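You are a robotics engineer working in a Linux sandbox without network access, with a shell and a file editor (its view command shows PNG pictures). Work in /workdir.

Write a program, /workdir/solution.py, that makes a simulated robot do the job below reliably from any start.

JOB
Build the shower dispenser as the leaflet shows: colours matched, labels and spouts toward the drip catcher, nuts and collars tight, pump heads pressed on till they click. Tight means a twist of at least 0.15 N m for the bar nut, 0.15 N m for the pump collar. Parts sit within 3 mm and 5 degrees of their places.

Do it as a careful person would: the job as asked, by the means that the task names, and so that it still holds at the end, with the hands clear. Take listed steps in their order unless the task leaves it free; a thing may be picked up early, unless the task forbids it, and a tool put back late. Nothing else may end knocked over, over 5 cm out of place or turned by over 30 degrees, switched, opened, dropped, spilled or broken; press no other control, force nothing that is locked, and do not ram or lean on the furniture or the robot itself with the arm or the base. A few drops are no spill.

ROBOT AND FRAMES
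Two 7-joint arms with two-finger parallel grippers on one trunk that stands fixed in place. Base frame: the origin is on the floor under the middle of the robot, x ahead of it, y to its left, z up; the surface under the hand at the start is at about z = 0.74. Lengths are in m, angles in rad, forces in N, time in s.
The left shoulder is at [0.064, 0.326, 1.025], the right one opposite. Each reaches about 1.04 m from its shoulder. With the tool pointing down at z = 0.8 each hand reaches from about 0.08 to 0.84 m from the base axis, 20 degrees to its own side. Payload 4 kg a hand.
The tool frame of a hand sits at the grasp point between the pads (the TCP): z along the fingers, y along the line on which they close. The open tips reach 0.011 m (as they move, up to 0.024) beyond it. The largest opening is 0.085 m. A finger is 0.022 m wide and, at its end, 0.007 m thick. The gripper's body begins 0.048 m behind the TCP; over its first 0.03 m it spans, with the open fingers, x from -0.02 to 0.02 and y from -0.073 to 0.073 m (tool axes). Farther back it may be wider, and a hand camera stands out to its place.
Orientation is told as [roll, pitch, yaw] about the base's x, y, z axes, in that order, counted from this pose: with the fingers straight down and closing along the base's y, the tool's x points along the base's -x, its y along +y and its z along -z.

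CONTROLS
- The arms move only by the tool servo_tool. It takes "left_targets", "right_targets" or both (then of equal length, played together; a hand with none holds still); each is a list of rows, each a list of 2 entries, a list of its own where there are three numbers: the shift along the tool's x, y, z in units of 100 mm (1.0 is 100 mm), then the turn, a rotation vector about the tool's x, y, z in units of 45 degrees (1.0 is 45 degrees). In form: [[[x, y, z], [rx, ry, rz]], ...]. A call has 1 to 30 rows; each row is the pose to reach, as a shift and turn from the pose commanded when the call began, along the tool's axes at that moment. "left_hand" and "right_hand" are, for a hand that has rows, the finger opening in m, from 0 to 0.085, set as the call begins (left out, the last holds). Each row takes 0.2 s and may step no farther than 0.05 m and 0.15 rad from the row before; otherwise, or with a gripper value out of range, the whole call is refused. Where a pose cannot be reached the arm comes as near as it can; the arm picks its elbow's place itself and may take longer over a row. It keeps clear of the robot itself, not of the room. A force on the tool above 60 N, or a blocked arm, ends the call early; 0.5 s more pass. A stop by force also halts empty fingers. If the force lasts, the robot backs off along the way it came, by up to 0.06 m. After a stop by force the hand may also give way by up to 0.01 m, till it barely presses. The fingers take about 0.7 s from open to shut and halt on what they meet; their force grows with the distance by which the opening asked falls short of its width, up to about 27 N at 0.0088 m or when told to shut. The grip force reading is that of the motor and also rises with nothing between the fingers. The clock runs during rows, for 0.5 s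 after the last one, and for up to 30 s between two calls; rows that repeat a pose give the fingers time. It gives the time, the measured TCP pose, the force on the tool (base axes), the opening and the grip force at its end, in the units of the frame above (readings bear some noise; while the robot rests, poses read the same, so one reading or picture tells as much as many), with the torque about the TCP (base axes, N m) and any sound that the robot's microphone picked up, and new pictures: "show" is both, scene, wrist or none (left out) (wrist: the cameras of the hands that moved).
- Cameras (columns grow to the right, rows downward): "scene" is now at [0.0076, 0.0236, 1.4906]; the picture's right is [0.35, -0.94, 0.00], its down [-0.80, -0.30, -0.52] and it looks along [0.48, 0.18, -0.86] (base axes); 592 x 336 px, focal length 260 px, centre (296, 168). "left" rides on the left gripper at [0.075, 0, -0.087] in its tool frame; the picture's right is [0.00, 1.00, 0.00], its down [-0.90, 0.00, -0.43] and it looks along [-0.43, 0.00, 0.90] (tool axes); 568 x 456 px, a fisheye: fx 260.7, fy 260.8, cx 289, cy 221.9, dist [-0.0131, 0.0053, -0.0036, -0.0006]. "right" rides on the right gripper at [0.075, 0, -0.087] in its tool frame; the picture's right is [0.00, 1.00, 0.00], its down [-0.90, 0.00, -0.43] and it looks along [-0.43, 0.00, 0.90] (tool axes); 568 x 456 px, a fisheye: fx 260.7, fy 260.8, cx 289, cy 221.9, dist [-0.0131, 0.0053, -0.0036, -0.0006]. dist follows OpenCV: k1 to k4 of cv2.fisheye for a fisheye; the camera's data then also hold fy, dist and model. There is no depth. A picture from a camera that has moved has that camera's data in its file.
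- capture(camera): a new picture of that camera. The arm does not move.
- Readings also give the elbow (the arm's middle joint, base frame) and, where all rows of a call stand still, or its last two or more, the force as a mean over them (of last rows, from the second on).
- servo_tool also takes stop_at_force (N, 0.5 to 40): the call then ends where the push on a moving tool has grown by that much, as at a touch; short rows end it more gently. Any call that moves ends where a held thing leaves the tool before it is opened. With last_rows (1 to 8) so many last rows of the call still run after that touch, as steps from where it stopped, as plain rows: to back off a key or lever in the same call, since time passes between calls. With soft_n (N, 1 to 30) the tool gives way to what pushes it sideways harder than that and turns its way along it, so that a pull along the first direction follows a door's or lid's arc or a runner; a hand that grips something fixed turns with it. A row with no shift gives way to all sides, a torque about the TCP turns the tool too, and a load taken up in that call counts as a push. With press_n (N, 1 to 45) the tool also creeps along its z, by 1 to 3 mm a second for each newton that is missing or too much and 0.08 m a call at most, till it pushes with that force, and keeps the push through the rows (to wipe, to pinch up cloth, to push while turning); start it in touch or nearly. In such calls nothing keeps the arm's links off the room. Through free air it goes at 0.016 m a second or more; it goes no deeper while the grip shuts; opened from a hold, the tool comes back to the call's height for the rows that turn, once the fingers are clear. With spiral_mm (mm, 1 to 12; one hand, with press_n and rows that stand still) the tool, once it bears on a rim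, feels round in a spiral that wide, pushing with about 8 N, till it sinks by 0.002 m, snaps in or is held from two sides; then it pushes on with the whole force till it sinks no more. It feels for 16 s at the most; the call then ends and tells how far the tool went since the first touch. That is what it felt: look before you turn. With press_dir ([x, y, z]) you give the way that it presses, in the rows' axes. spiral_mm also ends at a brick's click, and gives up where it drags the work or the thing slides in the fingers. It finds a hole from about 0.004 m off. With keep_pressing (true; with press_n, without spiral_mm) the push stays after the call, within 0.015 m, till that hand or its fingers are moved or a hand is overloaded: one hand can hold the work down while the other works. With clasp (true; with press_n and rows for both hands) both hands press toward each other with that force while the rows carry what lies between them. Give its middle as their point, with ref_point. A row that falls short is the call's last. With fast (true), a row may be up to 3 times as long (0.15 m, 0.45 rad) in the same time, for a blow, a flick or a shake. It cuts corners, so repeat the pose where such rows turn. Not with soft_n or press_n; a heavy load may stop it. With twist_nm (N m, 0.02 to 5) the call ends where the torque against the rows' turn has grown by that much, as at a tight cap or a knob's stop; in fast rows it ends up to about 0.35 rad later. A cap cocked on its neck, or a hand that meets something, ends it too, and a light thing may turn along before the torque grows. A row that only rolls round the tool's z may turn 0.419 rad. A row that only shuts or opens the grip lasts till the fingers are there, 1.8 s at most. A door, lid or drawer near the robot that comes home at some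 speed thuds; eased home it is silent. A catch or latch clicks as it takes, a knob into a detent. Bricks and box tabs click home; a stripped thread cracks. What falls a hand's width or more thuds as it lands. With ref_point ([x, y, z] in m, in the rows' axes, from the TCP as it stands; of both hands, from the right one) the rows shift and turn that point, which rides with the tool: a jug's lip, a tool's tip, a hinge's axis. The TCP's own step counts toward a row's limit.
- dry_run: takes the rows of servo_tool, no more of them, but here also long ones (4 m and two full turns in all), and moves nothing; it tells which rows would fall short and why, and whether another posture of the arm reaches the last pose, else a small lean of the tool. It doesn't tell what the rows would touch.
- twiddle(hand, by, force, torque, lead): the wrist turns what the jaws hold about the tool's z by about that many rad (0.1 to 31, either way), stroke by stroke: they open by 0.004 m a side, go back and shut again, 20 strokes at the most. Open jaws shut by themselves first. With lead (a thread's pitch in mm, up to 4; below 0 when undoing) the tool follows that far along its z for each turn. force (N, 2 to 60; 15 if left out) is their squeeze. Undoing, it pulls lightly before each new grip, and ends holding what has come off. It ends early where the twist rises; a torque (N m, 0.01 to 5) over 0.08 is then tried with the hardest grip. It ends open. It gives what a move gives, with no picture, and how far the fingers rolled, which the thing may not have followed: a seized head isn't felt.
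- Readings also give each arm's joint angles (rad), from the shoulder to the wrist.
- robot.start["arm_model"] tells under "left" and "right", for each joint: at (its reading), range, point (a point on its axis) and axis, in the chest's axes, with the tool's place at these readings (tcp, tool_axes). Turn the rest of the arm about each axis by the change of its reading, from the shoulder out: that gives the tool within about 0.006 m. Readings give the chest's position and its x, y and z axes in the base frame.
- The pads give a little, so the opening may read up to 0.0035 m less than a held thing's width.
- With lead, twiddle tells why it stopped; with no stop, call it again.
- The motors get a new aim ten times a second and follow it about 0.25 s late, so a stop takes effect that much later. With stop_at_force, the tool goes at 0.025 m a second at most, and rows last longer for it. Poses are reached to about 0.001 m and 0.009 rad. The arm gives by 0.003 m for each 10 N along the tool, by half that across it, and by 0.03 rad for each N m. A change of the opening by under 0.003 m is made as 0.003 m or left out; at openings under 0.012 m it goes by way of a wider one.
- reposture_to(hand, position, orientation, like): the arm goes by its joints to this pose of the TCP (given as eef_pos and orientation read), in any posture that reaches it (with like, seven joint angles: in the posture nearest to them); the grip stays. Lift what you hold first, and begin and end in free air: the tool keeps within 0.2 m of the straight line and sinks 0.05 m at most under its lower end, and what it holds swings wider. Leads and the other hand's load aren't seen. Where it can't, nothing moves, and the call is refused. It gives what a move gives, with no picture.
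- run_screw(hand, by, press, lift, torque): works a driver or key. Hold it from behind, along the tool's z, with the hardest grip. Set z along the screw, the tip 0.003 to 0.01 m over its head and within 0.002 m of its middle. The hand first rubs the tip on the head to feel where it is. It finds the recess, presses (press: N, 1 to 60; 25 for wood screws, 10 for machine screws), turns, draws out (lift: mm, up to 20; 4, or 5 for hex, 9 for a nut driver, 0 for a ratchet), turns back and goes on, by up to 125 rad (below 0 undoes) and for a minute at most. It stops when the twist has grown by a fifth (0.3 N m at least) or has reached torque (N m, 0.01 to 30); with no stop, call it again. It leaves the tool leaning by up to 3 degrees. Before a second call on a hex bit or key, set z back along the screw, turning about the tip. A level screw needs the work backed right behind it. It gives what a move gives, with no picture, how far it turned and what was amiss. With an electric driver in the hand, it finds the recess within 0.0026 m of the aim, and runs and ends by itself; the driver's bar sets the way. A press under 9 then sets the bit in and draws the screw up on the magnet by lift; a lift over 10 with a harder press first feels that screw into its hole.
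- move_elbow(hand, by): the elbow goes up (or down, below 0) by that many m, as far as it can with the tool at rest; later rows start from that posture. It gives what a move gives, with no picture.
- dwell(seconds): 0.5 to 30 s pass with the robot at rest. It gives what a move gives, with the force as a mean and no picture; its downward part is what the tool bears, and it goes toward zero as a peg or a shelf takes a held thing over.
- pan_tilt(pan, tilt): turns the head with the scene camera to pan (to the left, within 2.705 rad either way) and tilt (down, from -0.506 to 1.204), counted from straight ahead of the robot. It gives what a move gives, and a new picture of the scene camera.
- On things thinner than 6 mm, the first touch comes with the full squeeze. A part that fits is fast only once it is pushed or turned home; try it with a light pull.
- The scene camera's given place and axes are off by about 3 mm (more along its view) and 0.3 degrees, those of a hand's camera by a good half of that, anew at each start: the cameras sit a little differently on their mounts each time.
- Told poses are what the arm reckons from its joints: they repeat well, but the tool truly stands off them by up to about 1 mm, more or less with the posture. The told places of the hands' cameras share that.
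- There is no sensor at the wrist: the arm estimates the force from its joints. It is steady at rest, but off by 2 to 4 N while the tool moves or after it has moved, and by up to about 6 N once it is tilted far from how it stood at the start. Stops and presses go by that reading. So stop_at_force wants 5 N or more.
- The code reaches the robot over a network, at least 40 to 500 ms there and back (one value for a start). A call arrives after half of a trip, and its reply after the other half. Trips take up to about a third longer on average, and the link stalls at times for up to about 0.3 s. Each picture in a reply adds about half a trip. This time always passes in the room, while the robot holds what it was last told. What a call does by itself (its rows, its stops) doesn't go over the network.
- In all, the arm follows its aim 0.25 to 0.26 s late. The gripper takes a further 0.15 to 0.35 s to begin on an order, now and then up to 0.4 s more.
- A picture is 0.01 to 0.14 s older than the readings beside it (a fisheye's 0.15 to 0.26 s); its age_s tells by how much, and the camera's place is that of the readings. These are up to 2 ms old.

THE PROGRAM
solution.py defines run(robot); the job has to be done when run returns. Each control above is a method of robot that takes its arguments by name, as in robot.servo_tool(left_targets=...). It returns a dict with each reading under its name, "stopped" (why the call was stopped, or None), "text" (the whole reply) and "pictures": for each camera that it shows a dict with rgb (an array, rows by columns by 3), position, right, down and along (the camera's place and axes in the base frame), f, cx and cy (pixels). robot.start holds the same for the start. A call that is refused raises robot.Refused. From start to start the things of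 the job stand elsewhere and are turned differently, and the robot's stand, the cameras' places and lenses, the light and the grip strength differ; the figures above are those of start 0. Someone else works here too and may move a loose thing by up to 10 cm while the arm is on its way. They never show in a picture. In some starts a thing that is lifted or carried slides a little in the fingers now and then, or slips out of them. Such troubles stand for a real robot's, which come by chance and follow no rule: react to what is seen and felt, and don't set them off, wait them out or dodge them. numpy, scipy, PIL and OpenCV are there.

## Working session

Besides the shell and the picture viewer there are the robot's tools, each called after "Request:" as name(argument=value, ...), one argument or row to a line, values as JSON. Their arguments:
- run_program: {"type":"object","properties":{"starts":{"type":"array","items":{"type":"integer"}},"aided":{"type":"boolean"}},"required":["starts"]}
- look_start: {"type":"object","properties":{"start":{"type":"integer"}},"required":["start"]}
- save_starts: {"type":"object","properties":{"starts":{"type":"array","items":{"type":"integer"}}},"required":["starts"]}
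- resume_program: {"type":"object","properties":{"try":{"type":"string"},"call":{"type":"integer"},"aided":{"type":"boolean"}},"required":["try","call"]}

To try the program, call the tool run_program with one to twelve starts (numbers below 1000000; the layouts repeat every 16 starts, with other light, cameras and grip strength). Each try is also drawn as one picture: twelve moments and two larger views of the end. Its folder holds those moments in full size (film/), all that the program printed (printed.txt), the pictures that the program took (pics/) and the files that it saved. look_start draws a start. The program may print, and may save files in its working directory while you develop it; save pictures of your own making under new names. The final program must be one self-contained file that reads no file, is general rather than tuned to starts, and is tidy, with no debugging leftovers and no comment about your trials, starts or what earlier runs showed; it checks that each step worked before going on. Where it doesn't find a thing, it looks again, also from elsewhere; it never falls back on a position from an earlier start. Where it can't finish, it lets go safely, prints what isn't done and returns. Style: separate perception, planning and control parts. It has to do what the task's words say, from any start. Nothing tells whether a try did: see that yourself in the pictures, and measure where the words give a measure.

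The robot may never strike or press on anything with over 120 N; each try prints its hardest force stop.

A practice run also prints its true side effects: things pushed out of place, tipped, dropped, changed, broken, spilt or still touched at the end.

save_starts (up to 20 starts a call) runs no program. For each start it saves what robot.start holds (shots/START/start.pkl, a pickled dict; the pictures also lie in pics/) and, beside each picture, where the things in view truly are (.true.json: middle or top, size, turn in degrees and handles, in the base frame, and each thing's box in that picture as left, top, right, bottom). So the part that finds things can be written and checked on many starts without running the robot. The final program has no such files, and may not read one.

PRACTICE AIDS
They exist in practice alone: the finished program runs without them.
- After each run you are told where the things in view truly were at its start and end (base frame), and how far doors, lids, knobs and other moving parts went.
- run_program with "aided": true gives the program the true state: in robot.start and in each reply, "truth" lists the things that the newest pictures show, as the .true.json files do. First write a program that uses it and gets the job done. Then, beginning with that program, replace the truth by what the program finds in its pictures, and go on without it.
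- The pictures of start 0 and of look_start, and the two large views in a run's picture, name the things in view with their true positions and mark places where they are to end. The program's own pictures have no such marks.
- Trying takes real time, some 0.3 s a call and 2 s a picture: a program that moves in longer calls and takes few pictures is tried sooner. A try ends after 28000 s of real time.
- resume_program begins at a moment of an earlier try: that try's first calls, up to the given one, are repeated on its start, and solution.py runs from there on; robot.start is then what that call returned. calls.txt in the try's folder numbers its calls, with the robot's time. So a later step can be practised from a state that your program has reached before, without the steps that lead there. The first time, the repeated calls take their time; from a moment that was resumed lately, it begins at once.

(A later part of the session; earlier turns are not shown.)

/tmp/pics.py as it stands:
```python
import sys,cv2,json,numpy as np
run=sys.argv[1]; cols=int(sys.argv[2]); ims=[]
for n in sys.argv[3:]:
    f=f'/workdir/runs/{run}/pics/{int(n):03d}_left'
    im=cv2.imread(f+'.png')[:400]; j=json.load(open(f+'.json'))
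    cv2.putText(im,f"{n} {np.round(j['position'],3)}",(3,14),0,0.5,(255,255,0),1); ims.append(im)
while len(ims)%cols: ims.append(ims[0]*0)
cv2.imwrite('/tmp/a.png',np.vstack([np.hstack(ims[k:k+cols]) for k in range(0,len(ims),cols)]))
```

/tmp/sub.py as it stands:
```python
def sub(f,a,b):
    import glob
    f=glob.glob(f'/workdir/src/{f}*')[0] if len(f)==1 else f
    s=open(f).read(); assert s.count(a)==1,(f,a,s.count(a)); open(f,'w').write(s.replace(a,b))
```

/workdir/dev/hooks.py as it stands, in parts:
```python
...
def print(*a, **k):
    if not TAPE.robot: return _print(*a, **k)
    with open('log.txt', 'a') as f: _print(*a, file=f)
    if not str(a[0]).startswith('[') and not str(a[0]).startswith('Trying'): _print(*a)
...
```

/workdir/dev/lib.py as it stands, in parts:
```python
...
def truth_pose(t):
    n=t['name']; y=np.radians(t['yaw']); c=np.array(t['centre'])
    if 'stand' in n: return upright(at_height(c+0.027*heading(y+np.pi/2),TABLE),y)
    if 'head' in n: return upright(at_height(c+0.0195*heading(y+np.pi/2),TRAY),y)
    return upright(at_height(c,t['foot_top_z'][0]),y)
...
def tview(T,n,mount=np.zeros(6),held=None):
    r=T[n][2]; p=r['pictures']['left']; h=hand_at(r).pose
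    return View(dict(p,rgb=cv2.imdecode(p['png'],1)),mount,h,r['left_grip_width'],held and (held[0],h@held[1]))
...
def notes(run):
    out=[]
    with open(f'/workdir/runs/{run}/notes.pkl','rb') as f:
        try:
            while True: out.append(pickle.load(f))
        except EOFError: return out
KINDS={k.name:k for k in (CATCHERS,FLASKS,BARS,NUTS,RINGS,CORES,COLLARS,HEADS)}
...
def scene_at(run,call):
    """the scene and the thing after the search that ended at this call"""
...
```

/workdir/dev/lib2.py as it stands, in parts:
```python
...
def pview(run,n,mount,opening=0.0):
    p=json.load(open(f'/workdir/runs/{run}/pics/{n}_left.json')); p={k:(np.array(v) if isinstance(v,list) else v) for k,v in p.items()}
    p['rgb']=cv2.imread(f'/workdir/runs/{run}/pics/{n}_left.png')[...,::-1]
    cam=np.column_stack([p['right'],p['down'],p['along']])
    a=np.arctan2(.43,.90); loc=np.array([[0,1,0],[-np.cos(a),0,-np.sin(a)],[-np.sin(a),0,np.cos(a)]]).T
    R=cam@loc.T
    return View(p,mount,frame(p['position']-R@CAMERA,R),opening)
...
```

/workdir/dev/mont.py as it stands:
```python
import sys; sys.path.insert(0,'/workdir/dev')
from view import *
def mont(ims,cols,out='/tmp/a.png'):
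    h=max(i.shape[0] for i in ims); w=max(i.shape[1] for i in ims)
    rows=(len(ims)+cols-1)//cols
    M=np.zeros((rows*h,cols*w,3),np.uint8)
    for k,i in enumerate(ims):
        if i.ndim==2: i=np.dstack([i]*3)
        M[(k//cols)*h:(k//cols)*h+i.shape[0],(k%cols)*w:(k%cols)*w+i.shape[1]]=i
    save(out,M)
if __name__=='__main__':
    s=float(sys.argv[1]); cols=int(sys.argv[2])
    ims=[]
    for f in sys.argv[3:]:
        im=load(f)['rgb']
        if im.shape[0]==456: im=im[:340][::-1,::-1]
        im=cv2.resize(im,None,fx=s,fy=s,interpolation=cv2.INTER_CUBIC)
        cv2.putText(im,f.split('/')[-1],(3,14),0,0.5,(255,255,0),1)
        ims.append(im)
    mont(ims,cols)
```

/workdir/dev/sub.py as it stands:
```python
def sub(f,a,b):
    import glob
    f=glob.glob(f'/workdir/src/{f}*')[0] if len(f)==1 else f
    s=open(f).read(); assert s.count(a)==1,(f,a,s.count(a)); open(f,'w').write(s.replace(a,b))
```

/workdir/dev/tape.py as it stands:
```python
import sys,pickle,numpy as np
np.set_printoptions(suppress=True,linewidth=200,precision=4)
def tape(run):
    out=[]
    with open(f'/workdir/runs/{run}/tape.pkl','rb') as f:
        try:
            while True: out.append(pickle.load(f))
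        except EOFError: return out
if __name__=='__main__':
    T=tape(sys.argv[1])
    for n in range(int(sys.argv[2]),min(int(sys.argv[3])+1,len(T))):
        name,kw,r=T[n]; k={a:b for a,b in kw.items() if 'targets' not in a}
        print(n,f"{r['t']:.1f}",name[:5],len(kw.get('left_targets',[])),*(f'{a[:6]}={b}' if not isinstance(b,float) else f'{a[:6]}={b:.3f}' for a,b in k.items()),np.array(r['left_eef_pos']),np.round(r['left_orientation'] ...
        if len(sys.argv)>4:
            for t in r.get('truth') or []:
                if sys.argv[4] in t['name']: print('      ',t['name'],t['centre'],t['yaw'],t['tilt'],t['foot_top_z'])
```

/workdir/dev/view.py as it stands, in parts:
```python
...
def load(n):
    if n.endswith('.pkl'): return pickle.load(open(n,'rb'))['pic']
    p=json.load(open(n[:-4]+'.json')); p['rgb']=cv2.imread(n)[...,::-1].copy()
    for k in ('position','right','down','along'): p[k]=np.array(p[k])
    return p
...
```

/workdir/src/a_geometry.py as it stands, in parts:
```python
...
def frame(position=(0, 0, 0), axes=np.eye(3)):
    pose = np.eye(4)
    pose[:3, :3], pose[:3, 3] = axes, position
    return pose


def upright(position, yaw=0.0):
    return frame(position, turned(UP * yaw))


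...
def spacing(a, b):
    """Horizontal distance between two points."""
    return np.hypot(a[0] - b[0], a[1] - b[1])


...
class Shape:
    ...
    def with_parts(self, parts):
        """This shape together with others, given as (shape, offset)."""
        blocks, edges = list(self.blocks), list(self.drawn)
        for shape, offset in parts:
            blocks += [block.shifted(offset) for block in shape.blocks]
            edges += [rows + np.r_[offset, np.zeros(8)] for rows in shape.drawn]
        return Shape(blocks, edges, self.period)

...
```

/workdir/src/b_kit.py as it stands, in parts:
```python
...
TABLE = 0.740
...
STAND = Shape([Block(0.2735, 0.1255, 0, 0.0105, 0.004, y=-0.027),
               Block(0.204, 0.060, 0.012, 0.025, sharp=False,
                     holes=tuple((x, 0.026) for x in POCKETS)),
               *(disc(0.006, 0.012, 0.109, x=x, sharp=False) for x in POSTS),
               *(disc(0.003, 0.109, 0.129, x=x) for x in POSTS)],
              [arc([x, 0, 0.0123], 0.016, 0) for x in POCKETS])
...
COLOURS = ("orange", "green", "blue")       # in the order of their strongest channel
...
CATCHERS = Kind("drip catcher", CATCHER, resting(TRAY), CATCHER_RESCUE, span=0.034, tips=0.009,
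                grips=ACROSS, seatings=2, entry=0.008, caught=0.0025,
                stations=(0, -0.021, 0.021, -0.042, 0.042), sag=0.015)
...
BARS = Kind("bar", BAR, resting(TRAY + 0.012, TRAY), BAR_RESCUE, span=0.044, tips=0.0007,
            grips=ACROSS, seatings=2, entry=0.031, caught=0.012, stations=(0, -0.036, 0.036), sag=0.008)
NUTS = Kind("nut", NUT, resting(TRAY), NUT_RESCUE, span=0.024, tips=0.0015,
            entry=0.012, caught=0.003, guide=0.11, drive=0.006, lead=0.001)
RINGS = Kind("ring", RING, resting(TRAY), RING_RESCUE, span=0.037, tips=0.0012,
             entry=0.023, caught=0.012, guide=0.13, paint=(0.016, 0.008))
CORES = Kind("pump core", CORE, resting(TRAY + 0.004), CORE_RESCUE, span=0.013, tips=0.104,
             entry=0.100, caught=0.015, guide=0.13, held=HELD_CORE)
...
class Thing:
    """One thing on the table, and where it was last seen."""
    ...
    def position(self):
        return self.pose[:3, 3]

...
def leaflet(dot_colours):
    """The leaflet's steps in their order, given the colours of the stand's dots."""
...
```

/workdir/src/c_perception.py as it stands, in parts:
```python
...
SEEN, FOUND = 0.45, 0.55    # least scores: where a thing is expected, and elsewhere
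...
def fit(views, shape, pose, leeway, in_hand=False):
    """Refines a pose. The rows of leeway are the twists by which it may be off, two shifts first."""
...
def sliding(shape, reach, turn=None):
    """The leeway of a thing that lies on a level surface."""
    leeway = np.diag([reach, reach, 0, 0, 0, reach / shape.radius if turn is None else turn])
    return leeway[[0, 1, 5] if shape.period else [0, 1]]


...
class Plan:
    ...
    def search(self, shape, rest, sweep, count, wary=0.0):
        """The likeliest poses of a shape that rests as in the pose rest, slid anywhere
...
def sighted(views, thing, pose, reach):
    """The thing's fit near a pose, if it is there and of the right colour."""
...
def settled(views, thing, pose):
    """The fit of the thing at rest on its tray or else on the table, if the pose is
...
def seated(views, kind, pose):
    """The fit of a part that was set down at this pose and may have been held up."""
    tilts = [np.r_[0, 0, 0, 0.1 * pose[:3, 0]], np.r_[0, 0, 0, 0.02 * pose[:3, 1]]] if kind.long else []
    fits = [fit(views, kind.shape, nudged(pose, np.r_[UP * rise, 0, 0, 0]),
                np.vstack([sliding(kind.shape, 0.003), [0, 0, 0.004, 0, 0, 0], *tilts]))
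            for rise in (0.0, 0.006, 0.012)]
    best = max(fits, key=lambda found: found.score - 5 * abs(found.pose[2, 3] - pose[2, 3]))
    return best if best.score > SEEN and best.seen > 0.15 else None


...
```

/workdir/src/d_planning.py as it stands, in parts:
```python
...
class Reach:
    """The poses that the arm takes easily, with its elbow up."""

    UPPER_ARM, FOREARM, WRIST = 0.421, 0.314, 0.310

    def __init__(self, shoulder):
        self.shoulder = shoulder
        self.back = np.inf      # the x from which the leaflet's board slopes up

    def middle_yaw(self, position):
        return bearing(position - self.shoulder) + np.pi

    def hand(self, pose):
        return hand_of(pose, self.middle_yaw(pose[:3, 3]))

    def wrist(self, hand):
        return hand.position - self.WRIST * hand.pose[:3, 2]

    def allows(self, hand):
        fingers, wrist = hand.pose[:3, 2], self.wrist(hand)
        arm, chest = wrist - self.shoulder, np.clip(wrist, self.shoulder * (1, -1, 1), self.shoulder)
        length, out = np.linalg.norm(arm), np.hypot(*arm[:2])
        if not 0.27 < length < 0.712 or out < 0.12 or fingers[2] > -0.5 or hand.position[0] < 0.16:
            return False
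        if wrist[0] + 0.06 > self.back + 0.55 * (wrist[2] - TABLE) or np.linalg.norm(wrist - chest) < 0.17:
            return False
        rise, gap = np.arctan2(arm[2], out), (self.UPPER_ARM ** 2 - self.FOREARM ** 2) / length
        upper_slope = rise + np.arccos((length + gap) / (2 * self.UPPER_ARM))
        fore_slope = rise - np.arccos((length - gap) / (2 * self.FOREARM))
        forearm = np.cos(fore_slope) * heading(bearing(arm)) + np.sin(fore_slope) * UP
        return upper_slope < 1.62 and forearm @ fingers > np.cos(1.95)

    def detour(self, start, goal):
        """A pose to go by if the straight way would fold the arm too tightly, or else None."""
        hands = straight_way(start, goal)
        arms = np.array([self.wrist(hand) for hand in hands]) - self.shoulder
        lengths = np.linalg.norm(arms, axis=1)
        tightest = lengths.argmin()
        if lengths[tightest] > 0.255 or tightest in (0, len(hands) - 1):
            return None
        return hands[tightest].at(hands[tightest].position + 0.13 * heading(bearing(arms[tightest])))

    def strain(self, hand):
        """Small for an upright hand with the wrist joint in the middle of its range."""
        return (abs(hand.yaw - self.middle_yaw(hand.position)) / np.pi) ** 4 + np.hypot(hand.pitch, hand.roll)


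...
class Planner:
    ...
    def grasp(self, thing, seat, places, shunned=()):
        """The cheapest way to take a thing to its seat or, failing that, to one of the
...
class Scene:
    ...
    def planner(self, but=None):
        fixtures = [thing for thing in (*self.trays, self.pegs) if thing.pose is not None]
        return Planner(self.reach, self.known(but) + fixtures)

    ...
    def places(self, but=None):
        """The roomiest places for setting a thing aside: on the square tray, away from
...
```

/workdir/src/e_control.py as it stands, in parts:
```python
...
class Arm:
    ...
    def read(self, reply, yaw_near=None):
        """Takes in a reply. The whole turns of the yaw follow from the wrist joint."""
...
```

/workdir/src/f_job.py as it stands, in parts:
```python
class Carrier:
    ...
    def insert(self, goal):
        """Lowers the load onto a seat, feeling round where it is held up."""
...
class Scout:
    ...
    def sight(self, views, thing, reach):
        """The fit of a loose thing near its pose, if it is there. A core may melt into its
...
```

View /tmp/a.png

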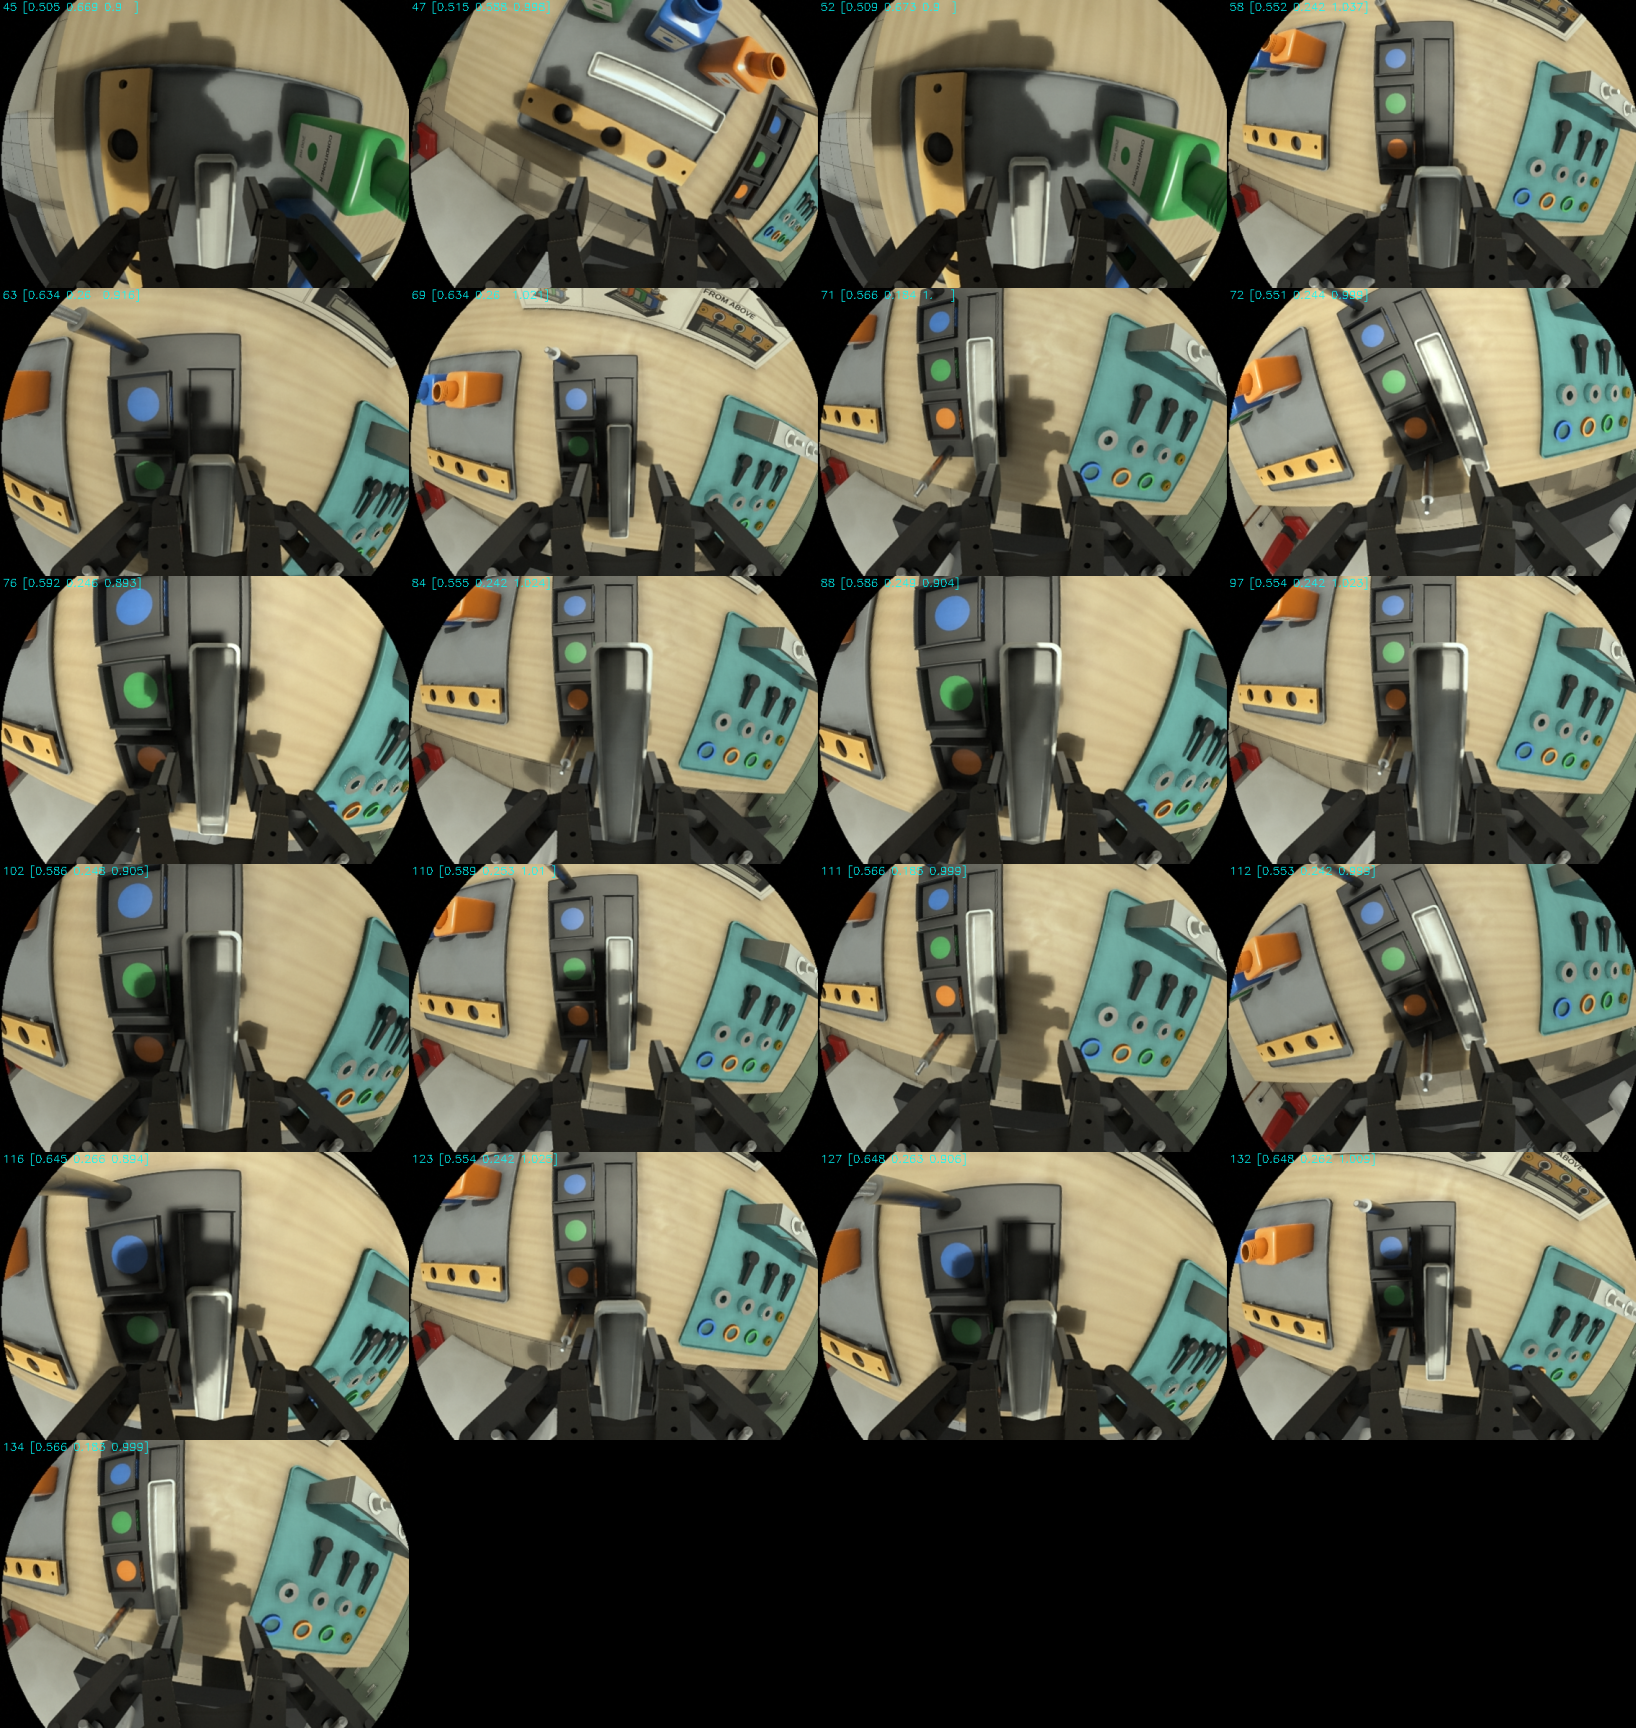

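```bash
cd /workdir; grep -n "^def sighted" -B1 -A32 src/c_perception.py; grep -n "^class Fit" -A8 src/c_perception.py; grep -n "^def sliding" -A8 src/c_perception.py; cat > /tmp/w4.py <<'E'
exec(open('/workdir/dev/lib.py').read())
import re,os
runs=sorted(os.path.basename(os.path.dirname(f)) for f in glob.glob('/workdir/runs/03[1-4]_*/tape.pkl'))[int(sys.argv[1])::2]
out=[]
for run in runs:
    T=tape(run); N=notes(run); mount=[k['mount'] for tag,n,k in N if 'mount' in k][0]
    log=open(f'/workdir/runs/{run}/log.txt').read()
    for kind,key in ((CATCHERS,'drip catcher'),(BARS,'bar')):
        n0=int(re.search(r'\[(\d+) \d+s\] STEP '+key,log).group(1))
        pics=[n for n in range(n0+1,min(n0+9,len(T))) if T[n][2]['pictures']][:2]
        for j,n in enumerate(pics):
            t=[t for t in T[n][2].get('truth') or [] if ('catcher' if kind is CATCHERS else 'locking') in t['name']]
            if not t: continue
            pose=truth_pose(t[0]); v=[tview(T,n,mount)]
            for s in (0,0.015,-0.015,0.03,-0.03,0.055,-0.055,0.072):
                f=fit(v,kind.shape,pose@frame((s,0,0)),sliding(kind.shape,(0.006,0.003)[j]))
                out.append((key,('spot','close')[j],s,f.score,f.all_round,f.seen,run,n))
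    for tag,n,k in N:
        if tag=='seated' and k['kind'] in ('drip catcher','bar'):
            kind=KINDS[k['kind']]; pics=[m for m in range(n-8,n+1) if T[m][2]['pictures']][-2:]; v=[tview(T,m,mount) for m in pics]
            t=[t for t in T[n][2].get('truth') or [] if ('catcher' if kind is CATCHERS else 'locking') in t['name']]
            if not t or spacing(t[0]['centre'],k['pose'][:3,3])>0.003: continue
            for s in (0,0.015,-0.015,0.03,-0.03,0.055,-0.055,0.072):
                f=seated(v,kind,k['pose']@frame((s,0,0)))
                out.append((k['kind'],'seated',s,*((f.score,f.all_round,f.seen) if f else (0,0,0)),run,n))
pickle.dump(out,open(f'/tmp/w4_{sys.argv[1]}.pkl','wb'))
E
export OMP_NUM_THREADS=1 OPENBLAS_NUM_THREADS=1; (dev/py /tmp/w4.py 0 & dev/py /tmp/w4.py 1; wait); cat > /tmp/w5.py <<'E'
import pickle,numpy as np
np.set_printoptions(precision=2,suppress=True,linewidth=200)
o=pickle.load(open('/tmp/w4_0.pkl','rb'))+pickle.load(open('/tmp/w4_1.pkl','rb'))
for key in ('drip catcher','bar'):
    for w in ('spot','close','seated'):
        a=np.array([x[2:6] for x in o if x[:2]==(key,w)]); t=a[a[:,0]==0]; f=a[(a[:,0]!=0)&(a[:,1]>0.45)]
        print(key,w,len(t),'true score',np.percentile(t[:,1],[0,5,50]),'allround',np.sort(t[:,2])[:8],np.median(t[:,2]),'| false passing',len(f),'of',(a[:,0]!=0).sum(),'allround',np.sort(f[:,2])[::-1][:8])
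E
python3 /tmp/w5.py
```

```text
376-
377:def sighted(views, thing, pose, reach):
378-    """The thing's fit near a pose, if it is there and of the right colour."""
379-    views = closest_views(views, thing.shape, pose)
380-    found = fit(views, thing.shape, pose, lying(thing, pose, reach))
381-    if found.score < SEEN or found.seen < 0.2:
382-        return None
383-    if thing.colour and colour_at(views, found.pose, *thing.kind.paint) != thing.colour:
384-        return None
385-    return found
386-
387-
388-def levels(kind):
389-    """A kind's rests, and the same on the bare table."""
390-    return [*kind.rests, *(frame(UP * (TABLE - TRAY)) @ rest for rest in kind.rests
391-                           if TABLE < rest[2, 3] < TRAY + 0.003)]
392-
393-
394-def resting_as(level, pose):
395-    return upright(at_height(pose[:3, 3], 0), yaw_of(pose)) @ level
396-
397-
398-def settled(views, thing, pose):
399-    """The fit of the thing at rest on its tray or else on the table, if the pose is
400-    about that high."""
401-    if not thing.kind.rescue:
402-        return resting_as(thing.kind.rests[0], pose)
403-    views, rests = closest_views(views, thing.shape, pose), levels(thing.kind)
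404-    for group in (rests[:len(thing.kind.rests)], rests[len(thing.kind.rests):]):
405-        if any(-0.0028 < pose[2, 3] - rest[2, 3] < 0.004 for rest in group):
406-            fits = [fit(views, thing.shape, resting_as(rest, pose), sliding(thing.shape, 0.002))
407-                    for rest in group if abs(pose[2, 3] - rest[2, 3]) < 0.0065]
408-            best = max(fits, key=lambda found: found.score)
409-            return best.pose if best.score > 0.3 else pose
87:class Fit(NamedTuple):
88-    pose: np.ndarray
89-    score: float    # about 1 where all edges in sight match, about 0 by chance
90-    seen: float     # the length of edge in sight, as a share of all in one view
91-    least: float    # the score of the edges that run in the direction that matches worst
92-
93-    @property
94-    def all_round(self):
95-        """A score that one long edge of something else cannot earn."""
195:def sliding(shape, reach, turn=None):
196-    """The leeway of a thing that lies on a level surface."""
197-    leeway = np.diag([reach, reach, 0, 0, 0, reach / shape.radius if turn is None else turn])
198-    return leeway[[0, 1, 5] if shape.period else [0, 1]]
199-
200-
201-def lying(thing, pose, reach, rise=0.003):
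202-    """The leeway of a thing whose height is in doubt too; a head may also rock."""
203-    rocking = [np.r_[0, 0, 0, 0.08 * pose[:3, 0]]] if thing.kind is HEADS else []
drip catcher spot 48 true score [0.83 0.86 0.95] allround [0.63 0.66 0.66 0.66 0.67 0.67 0.67 0.68] 0.9314522190383898 | false passing 329 of 336 allround [0.78 0.78 0.76 0.76 0.61 0.61 0.6  0.6 ]
drip catcher close 48 true score [0.86 0.88 0.91] allround [0.71 0.72 0.72 0.72 0.74 0.75 0.76 0.76] 0.8181915459964257 | false passing 335 of 336 allround [0.82 0.81 0.77 0.75 0.73 0.73 0.71 0.68]
drip catcher seated 49 true score [0.9  0.91 0.94] allround [0.78 0.9  0.9  0.9  0.92 0.92 0.92 0.92] 0.9363093554105163 | false passing 343 of 343 allround [0.67 0.66 0.65 0.64 0.64 0.62 0.62 0.61]
bar spot 48 true score [0.84 0.89 0.92] allround [0.8  0.84 0.87 0.89 0.89 0.89 0.89 0.9 ] 0.9084435621440727 | false passing 336 of 336 allround [0.51 0.5  0.5  0.49 0.49 0.49 0.49 0.49]
bar close 48 true score [0.88 0.89 0.9 ] allround [0.86 0.86 0.87 0.87 0.87 0.87 0.87 0.87] 0.8891142596472501 | false passing 336 of 336 allround [0.77 0.77 0.77 0.77 0.77 0.77 0.76 0.76]
bar seated 49 true score [0.66 0.7  0.74] allround [0.62 0.64 0.66 0.66 0.66 0.67 0.67 0.68] 0.696469817645373 | false passing 339 of 343 allround [0.62 0.59 0.55 0.54 0.54 0.53 0.53 0.53]
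```

```bash
cd /workdir; sed -n 94,97p src/c_perception.py; cat > /tmp/e4.py <<'E'
import sys; sys.path.insert(0,'/workdir/dev')
from sub import sub
sub('c', '''def levels(kind):''','''def end_to_end(views, kind, found):
    """The fit, or a clearly better one along a long part's length: its sides alone
    would match wherever it has been pushed that way."""
    if not (found and kind.long):
        return found
    leeway = np.vstack([sliding(kind.shape, 0.002), np.r_[0.006 * found.pose[:3, 0], 0, 0, 0],
                        [0, 0, 0.003, 0, 0, 0]])
    fits = [fit(views, kind.shape, found.pose @ frame((x, 0, 0)), leeway)
            for x in np.linspace(-0.12, 0.12, 25)]
    best = max((other for other in fits if other.seen > 0.15), key=lambda other: other.all_round, default=found)
    return best if best.all_round > found.all_round + 0.05 else found


def levels(kind):''')
sub('c', '''    return best if best.score > SEEN and best.seen > 0.15 else None
''','''    return end_to_end(views, kind, best) if best.score > SEEN and best.seen > 0.15 else None
''')
E
python3 /tmp/e4.py; cat > /tmp/w4.py <<'E'
exec(open('/workdir/dev/lib.py').read())
import re,os
runs=sorted(os.path.basename(os.path.dirname(f)) for f in glob.glob('/workdir/runs/03[1-4]_*/tape.pkl'))[int(sys.argv[1])::2]
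out=[]; rng=np.random.default_rng(int(sys.argv[1]))
for run in runs:
    T=tape(run); N=notes(run); mount=[k['mount'] for tag,n,k in N if 'mount' in k][0]
    log=open(f'/workdir/runs/{run}/log.txt').read()
    def shifts(): return (0,rng.choice([-1,1])*rng.uniform(0.008,0.04),rng.choice([-1,1])*rng.uniform(0.04,0.1))
    for kind,key in ((CATCHERS,'drip catcher'),(BARS,'bar')):
        n0=int(re.search(r'\[(\d+) \d+s\] STEP '+key,log).group(1))
        pics=[n for n in range(n0+1,min(n0+9,len(T))) if T[n][2]['pictures']][:2]
        for j,n in enumerate(pics):
            t=[t for t in T[n][2].get('truth') or [] if ('catcher' if kind is CATCHERS else 'locking') in t['name']]
            if not t: continue
            pose=truth_pose(t[0]); v=[tview(T,n,mount)]; th=Thing(kind,pose=pose)
            for s in shifts():
                t0=time.time(); f0=sighted(v,th,pose@frame((s,0,0)),(0.006,0.003)[j]); f=end_to_end(v,kind,f0)
                out.append((key,('spot','close')[j],s,f and spacing(f.pose[:3,3],pose[:3,3]),f is f0,run,n,time.time()-t0))
    for tag,n,k in N:
        if tag=='seated' and k['kind'] in ('drip catcher','bar'):
            kind=KINDS[k['kind']]; pics=[m for m in range(n-8,n+1) if T[m][2]['pictures']][-2:]; v=[tview(T,m,mount) for m in pics]
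            t=[t for t in T[n][2].get('truth') or [] if ('catcher' if kind is CATCHERS else 'locking') in t['name']]
            if not t or spacing(t[0]['centre'],k['pose'][:3,3])>0.003: continue
            for s in shifts()[:2]:
                t0=time.time(); f=seated(v,kind,k['pose']@frame((s,0,0)))
                out.append((k['kind'],'seated',s,f and spacing(f.pose[:3,3],t[0]['centre']),None,run,n,time.time()-t0))
pickle.dump(out,open(f'/tmp/w4_{sys.argv[1]}.pkl','wb'))
E
export OMP_NUM_THREADS=1 OPENBLAS_NUM_THREADS=1; (dev/py /tmp/w4.py 0 & dev/py /tmp/w4.py 1; wait); cat > /tmp/w5.py <<'E'
import pickle,numpy as np
o=pickle.load(open('/tmp/w4_0.pkl','rb'))+pickle.load(open('/tmp/w4_1.pkl','rb'))
for key in ('drip catcher','bar'):
    for w in ('spot','close','seated'):
        a=[x for x in o if x[:2]==(key,w)]; t=[x for x in a if x[2]==0]; f=[x for x in a if x[2]!=0]
        print(key,w,'true',len(t),'changed',sum(x[4] is False for x in t),'max err',max(x[3] or 9 for x in t).round(4),'| shifted',len(f),'none',sum(x[3] is None for x in f),'bad',[(round(x[2],3),round(x[3],3),x[5],x[6]) for x in f if x[3] and x[3]>0.003],'time',np.mean([x[7] for x in a]).round(2))
E
python3 /tmp/w5.py
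```

```text
    def all_round(self):
        """A score that one long edge of something else cannot earn."""
        return (self.score + self.least) / 2

drip catcher spot true 48 changed 8 max err 0.0028 | shifted 96 none 12 bad [(np.float64(-0.026), np.float64(0.003), '033_start148', 26), (np.float64(0.022), np.float64(0.009), '034_start155', 26), (np.float64(-0.03), np.float64(0.006), '032_start135', 26)] time 0.16
drip catcher close true 48 changed 5 max err 0.0034 | shifted 96 none 13 bad [(np.float64(-0.034), np.float64(0.035), '031_start108', 39), (np.float64(0.026), np.float64(0.036), '031_start116', 29), (np.float64(-0.059), np.float64(0.036), '031_start116', 29), (np.float64(0.015), np.float64(0.004), '031_start118', 29), (np.float64(-0.077), np.float64(0.003), '032_start118', 29), (np.float64(0.047), np.float64(0.004), '032_start129', 30), (np.float64(-0.039), np.float64(0.036), '032_start134', 29), (np.float64(-0.087), np.float64(0.036), '032_start134', 29), (np.float64(0.016), np.float64(0.004), '032_start136', 29), (np.float64(0.023), np.float64(0.004), '033_start136', 29), (np.float64(-0.035), np.float64(0.003), '033_start144', 31), (np.float64(0.048), np.float64(0.035), '033_start144', 31), (np.float64(-0.041), np.float64(0.004), '034_start153', 29), (np.float64(-0.038), np.float64(0.003), '034_start155', 29), (np.float64(0.018), np.float64(0.003), '031_start112', 31), (np.float64(-0.024), np.float64(0.003), '031_start114', 29), (np.float64(0.036), np.float64(0.004), '031_start119', 30), (np.float64(0.068), np.float64(0.004), '031_start119', 30), (np.float64(0.03), np.float64(0.004), '031_start123', 29), (np.float64(0.016), np.float64(0.004), '031_start127', 29), (np.float64(-0.065), np.float64(0.004), '031_start127', 29), (np.float64(-0.075), np.float64(0.007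), '032_start130', 29), (np.float64(-0.009), np.float64(0.003), '032_start137', 29), (np.float64(0.041), np.float64(0.003), '033_start141', 29), (np.float64(-0.009), np.float64(0.004), '033_start143', 29), (np.float64(0.045), np.float64(0.036), '033_start145', 31), (np.float64(-0.023), np.float64(0.006), '034_start152', 29), (np.float64(-0.016), np.float64(0.003), '034_start156', 29), (np.float64(0.046), np.float64(0.003), '034_start156', 29), (np.float64(0.018), np.float64(0.003), '034_start158', 32)] time 0.13
drip catcher seated true 49 changed 0 max err 0.0033 | shifted 49 none 0 bad [(np.float64(0.038), np.float64(0.003), '031_start118', 75), (np.float64(-0.027), np.float64(0.004), '034_start151', 44), (np.float64(0.028), np.float64(0.003), '033_start145', 45), (np.float64(-0.035), np.float64(0.004), '034_start154', 43)] time 0.35
bar spot true 48 changed 0 max err 0.0028 | shifted 96 none 9 bad [] time 0.24
bar close true 48 changed 0 max err 0.0022 | shifted 96 none 1 bad [] time 0.29
bar seated true 49 changed 0 max err 0.0022 | shifted 49 none 0 bad [] time 0.46
```

```bash
cd /workdir; ls runs/040_start205/pics | grep png | sed 's/_left.png//' | sed -n 85,140p | tr '\n' ' '
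```

```text
248 253 259 260 261 262 263 264 265 266 267 268 272 276 280 284 286 291 298 301 305 309 313 316 319 323 327 331 333 336 341 345 349 351 354 358 362 367 369 372 376 380 385 387 391 395 399 403 405 408 412 416 422 424 427 431 
```

```bash
cd /workdir; cat > /tmp/e5.py <<'E'
import sys; sys.path.insert(0,'/workdir/dev')
from sub import sub
sub('c', '''    best = max((other for other in fits if other.seen > 0.15), key=lambda other: other.all_round, default=found)
    return best if best.all_round > found.all_round + 0.05 else found
''','''    best = max([found, *(other for other in fits if other.seen > 0.15)], key=lambda other: other.all_round)
    moved = spacing(best.pose[:3, 3], found.pose[:3, 3]) > 0.005
    return best if moved and best.all_round > found.all_round + 0.05 else found
''')
sub('f', '''        if found or thing.kind is not CORES or thing.strayed:
            return found
''','''        if found or thing.kind is not CORES or thing.strayed:
            return end_to_end(views, thing.kind, found)
''')
sub('f', '''        found = self.sight(views[1:], thing, 0.003) and self.sight(views, thing, 0.003)
        if found:
            thing.pose = settled(views, thing, found.pose)
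''','''        fits = [self.sight(some, thing, 0.003) for some in (views[1:], views)]
        if all(found and spacing(found.pose[:3, 3], thing.position) < 0.012 for found in fits):
            thing.pose = settled(views, thing, fits[1].pose)
''')
E
python3 /tmp/e5.py; python3 /tmp/pics.py 040_start205 4 248 253 272 276 286 291 298 301 305 309 316 319; python3 -c "
import cv2; im=cv2.imread('/tmp/a.png'); cv2.imwrite('/tmp/a.png',cv2.resize(im,None,fx=0.72,fy=0.72,interpolation=cv2.INTER_AREA))"
```

```text
(no output)
```

View /tmp/a.png

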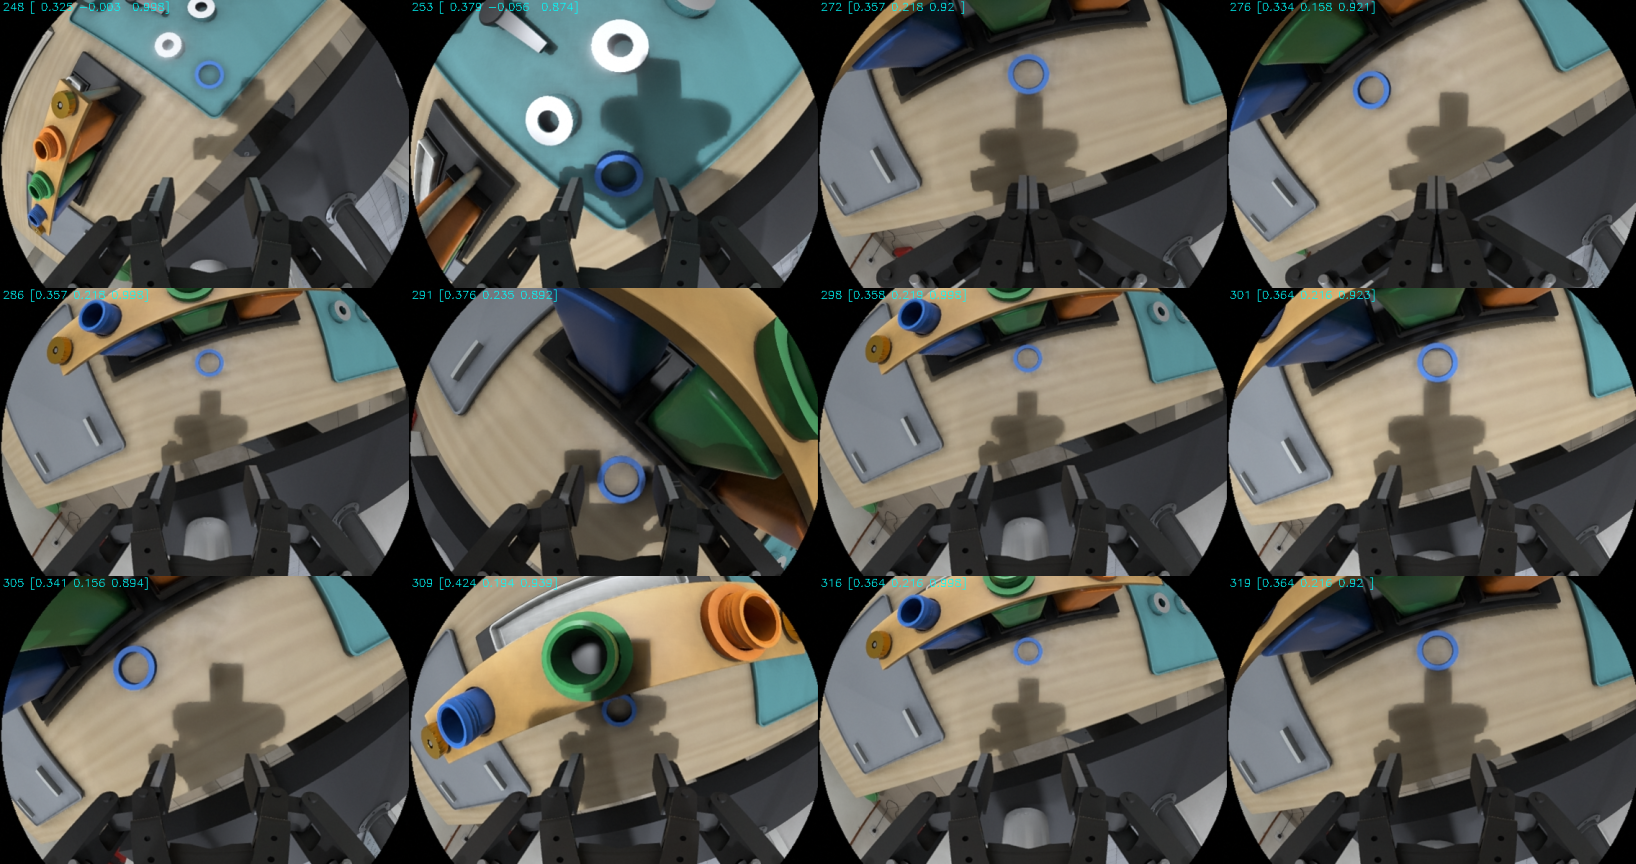

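```bash
cd /workdir; cat > /tmp/w6.py <<'E'
exec(open('/workdir/dev/lib.py').read())
if len(sys.argv)>2: exec(open(sys.argv[2]).read())
S,t,a=scene_at('038_start188',268); S.loose=[]; S.reach.shoulder=np.array([0.064,0.326,1.025]); S.reach.back=0.75
st=STAND.with_parts([(s.kind.shape,s.seat) for s in leaflet(COLOURS)[:9]]); S.stand.shape=st
S.rack.pose=S.rack.pose@frame((0,0,0)); S.trays[1].pose=None; S.rack.pose=None; S.pegs.pose=None
L=[(0.426,0.206,88),(0.489,0.214,-91),(0.369,0.278,-48),(0.46,0.242,-19),(0.542,0.303,12),(0.524,0.196,-165)][int(sys.argv[1])::2]
for x,y,yaw in L:
    S.stand.pose=upright((x,y,TABLE),np.radians(yaw)); S.trays[0].pose=upright((x,y+0.33,TABLE),0); places=S.places()
    for kind in (RINGS,NUTS):
        row=[]
        for side,edge in ((1,0.0357),(-1,0.0898)):
            for along in (0.0,0.075):
                for gap in (0.001,0.006,0.012,0.02,0.03,0.045):
                    th=Thing(kind,pose=S.stand.pose@frame((along,side*(edge+kind.shape.radius+gap),0)))
                    t0=time.time(); g=S.planner().grasp(th,S.stand.pose@frame((0,0,0.117)),places)
                    if g.load: break
                row.append(f"{'back' if side>0 else 'front'}{along}: {gap*1000:.0f}{'m' if g.load and g.load.makeshift else ''}{'' if g.load else '!'}")
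        print((x,y,yaw),kind.name,' | '.join(row),f'{time.time()-t0:.1f}s',flush=True)
E
export OMP_NUM_THREADS=1 OPENBLAS_NUM_THREADS=1; (dev/py /tmp/w6.py 0 > /tmp/o0 & dev/py /tmp/w6.py 1 > /tmp/o1; wait); cat /tmp/o0 /tmp/o1
```

```text
(0.426, 0.206, 88) ring back0.0: 12 | back0.075: 12 | front0.0: 1 | front0.075: 1 0.5s
(0.426, 0.206, 88) nut back0.0: 12m | back0.075: 20 | front0.0: 1 | front0.075: 1 0.9s
(0.369, 0.278, -48) ring back0.0: 1 | back0.075: 1 | front0.0: 1 | front0.075: 1 0.5s
(0.369, 0.278, -48) nut back0.0: 1 | back0.075: 1 | front0.0: 1 | front0.075: 1 0.5s
(0.542, 0.303, 12) ring back0.0: 1 | back0.075: 1 | front0.0: 1 | front0.075: 1 0.5s
(0.542, 0.303, 12) nut back0.0: 1 | back0.075: 1 | front0.0: 1 | front0.075: 1 0.9s
(0.489, 0.214, -91) ring back0.0: 1 | back0.075: 1 | front0.0: 1 | front0.075: 1 0.6s
(0.489, 0.214, -91) nut back0.0: 1 | back0.075: 1 | front0.0: 1 | front0.075: 1 0.5s
(0.46, 0.242, -19) ring back0.0: 1 | back0.075: 1 | front0.0: 1 | front0.075: 1 0.8s
(0.46, 0.242, -19) nut back0.0: 1 | back0.075: 1 | front0.0: 1 | front0.075: 1 1.0s
(0.524, 0.196, -165) ring back0.0: 1 | back0.075: 1 | front0.0: 1 | front0.075: 1 0.6s
(0.524, 0.196, -165) nut back0.0: 1 | back0.075: 1 | front0.0: 1 | front0.075: 1 1.2s
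```

```bash
cd /workdir; cat > /tmp/e6.py <<'E'
import sys; sys.path.insert(0,'/workdir/dev')
from sub import sub
sub('d', '''    UPPER_ARM, FOREARM, WRIST = 0.421, 0.314, 0.310
''','''    UPPER_ARM, FOREARM, WRIST = 0.421, 0.314, 0.310
    FOLDED, STRETCHED = 0.249, 0.712    # the least and the most from the shoulder to the wrist
''')
sub('d', '''        if not 0.27 < length < 0.712 or out < 0.12 or fingers[2] > -0.5 or hand.position[0] < 0.16:
''','''        if (not self.FOLDED < length < self.STRETCHED or out < 0.12 or fingers[2] > -0.5
                or hand.position[0] < 0.16):
''')
sub('d', '''        if lengths[tightest] > 0.255 or tightest''','''        if lengths[tightest] > self.FOLDED or tightest''')
sub('d', '''        """Small for an upright hand with the wrist joint in the middle of its range."""
        return (abs(hand.yaw - self.middle_yaw(hand.position)) / np.pi) ** 4 + np.hypot(hand.pitch, hand.roll)
''','''        """Small for an upright hand, with the elbow and the wrist joint far from their ends."""
        cramp = max(self.FOLDED + 0.02 - np.linalg.norm(self.wrist(hand) - self.shoulder), 0)
        return ((abs(hand.yaw - self.middle_yaw(hand.position)) / np.pi) ** 4
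                + np.hypot(hand.pitch, hand.roll) + 150 * cramp)
''')
E
python3 /tmp/e6.py; sed -i 's/^L=\[.*\]\[int/L=[(0.426,0.206,88),(0.395,0.272,69),(0.473,0.223,83),(0.431,0.23,44),(0.40,0.30,90),(0.37,0.25,95)][int/' /tmp/w6.py
export OMP_NUM_THREADS=1 OPENBLAS_NUM_THREADS=1; (dev/py /tmp/w6.py 0 > /tmp/o0 & dev/py /tmp/w6.py 1 > /tmp/o1; wait); cat /tmp/o0 /tmp/o1
```

```text
(0.426, 0.206, 88) ring back0.0: 6m | back0.075: 12 | front0.0: 1 | front0.075: 1 0.6s
(0.426, 0.206, 88) nut back0.0: 1m | back0.075: 20 | front0.0: 1 | front0.075: 1 0.9s
(0.473, 0.223, 83) ring back0.0: 1 | back0.075: 1 | front0.0: 1 | front0.075: 1 0.6s
(0.473, 0.223, 83) nut back0.0: 1m | back0.075: 1m | front0.0: 1 | front0.075: 1 1.0s
(0.4, 0.3, 90) ring back0.0: 20 | back0.075: 12 | front0.0: 1 | front0.075: 1 0.6s
(0.4, 0.3, 90) nut back0.0: 20m | back0.075: 12m | front0.0: 1 | front0.075: 1 1.0s
(0.395, 0.272, 69) ring back0.0: 12 | back0.075: 6 | front0.0: 1 | front0.075: 1 0.6s
(0.395, 0.272, 69) nut back0.0: 12 | back0.075: 6m | front0.0: 1 | front0.075: 1 0.9s
(0.431, 0.23, 44) ring back0.0: 1 | back0.075: 1 | front0.0: 1 | front0.075: 1 0.5s
(0.431, 0.23, 44) nut back0.0: 1m | back0.075: 1 | front0.0: 1 | front0.075: 1 0.9s
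(0.37, 0.25, 95) ring back0.0: 30 | back0.075: 20m | front0.0: 1 | front0.075: 1 0.5s
(0.37, 0.25, 95) nut back0.0: 30 | back0.075: 30 | front0.0: 1 | front0.075: 1 1.1s
```

```bash
cd /workdir; dev/build
```

```text
(no output)
```

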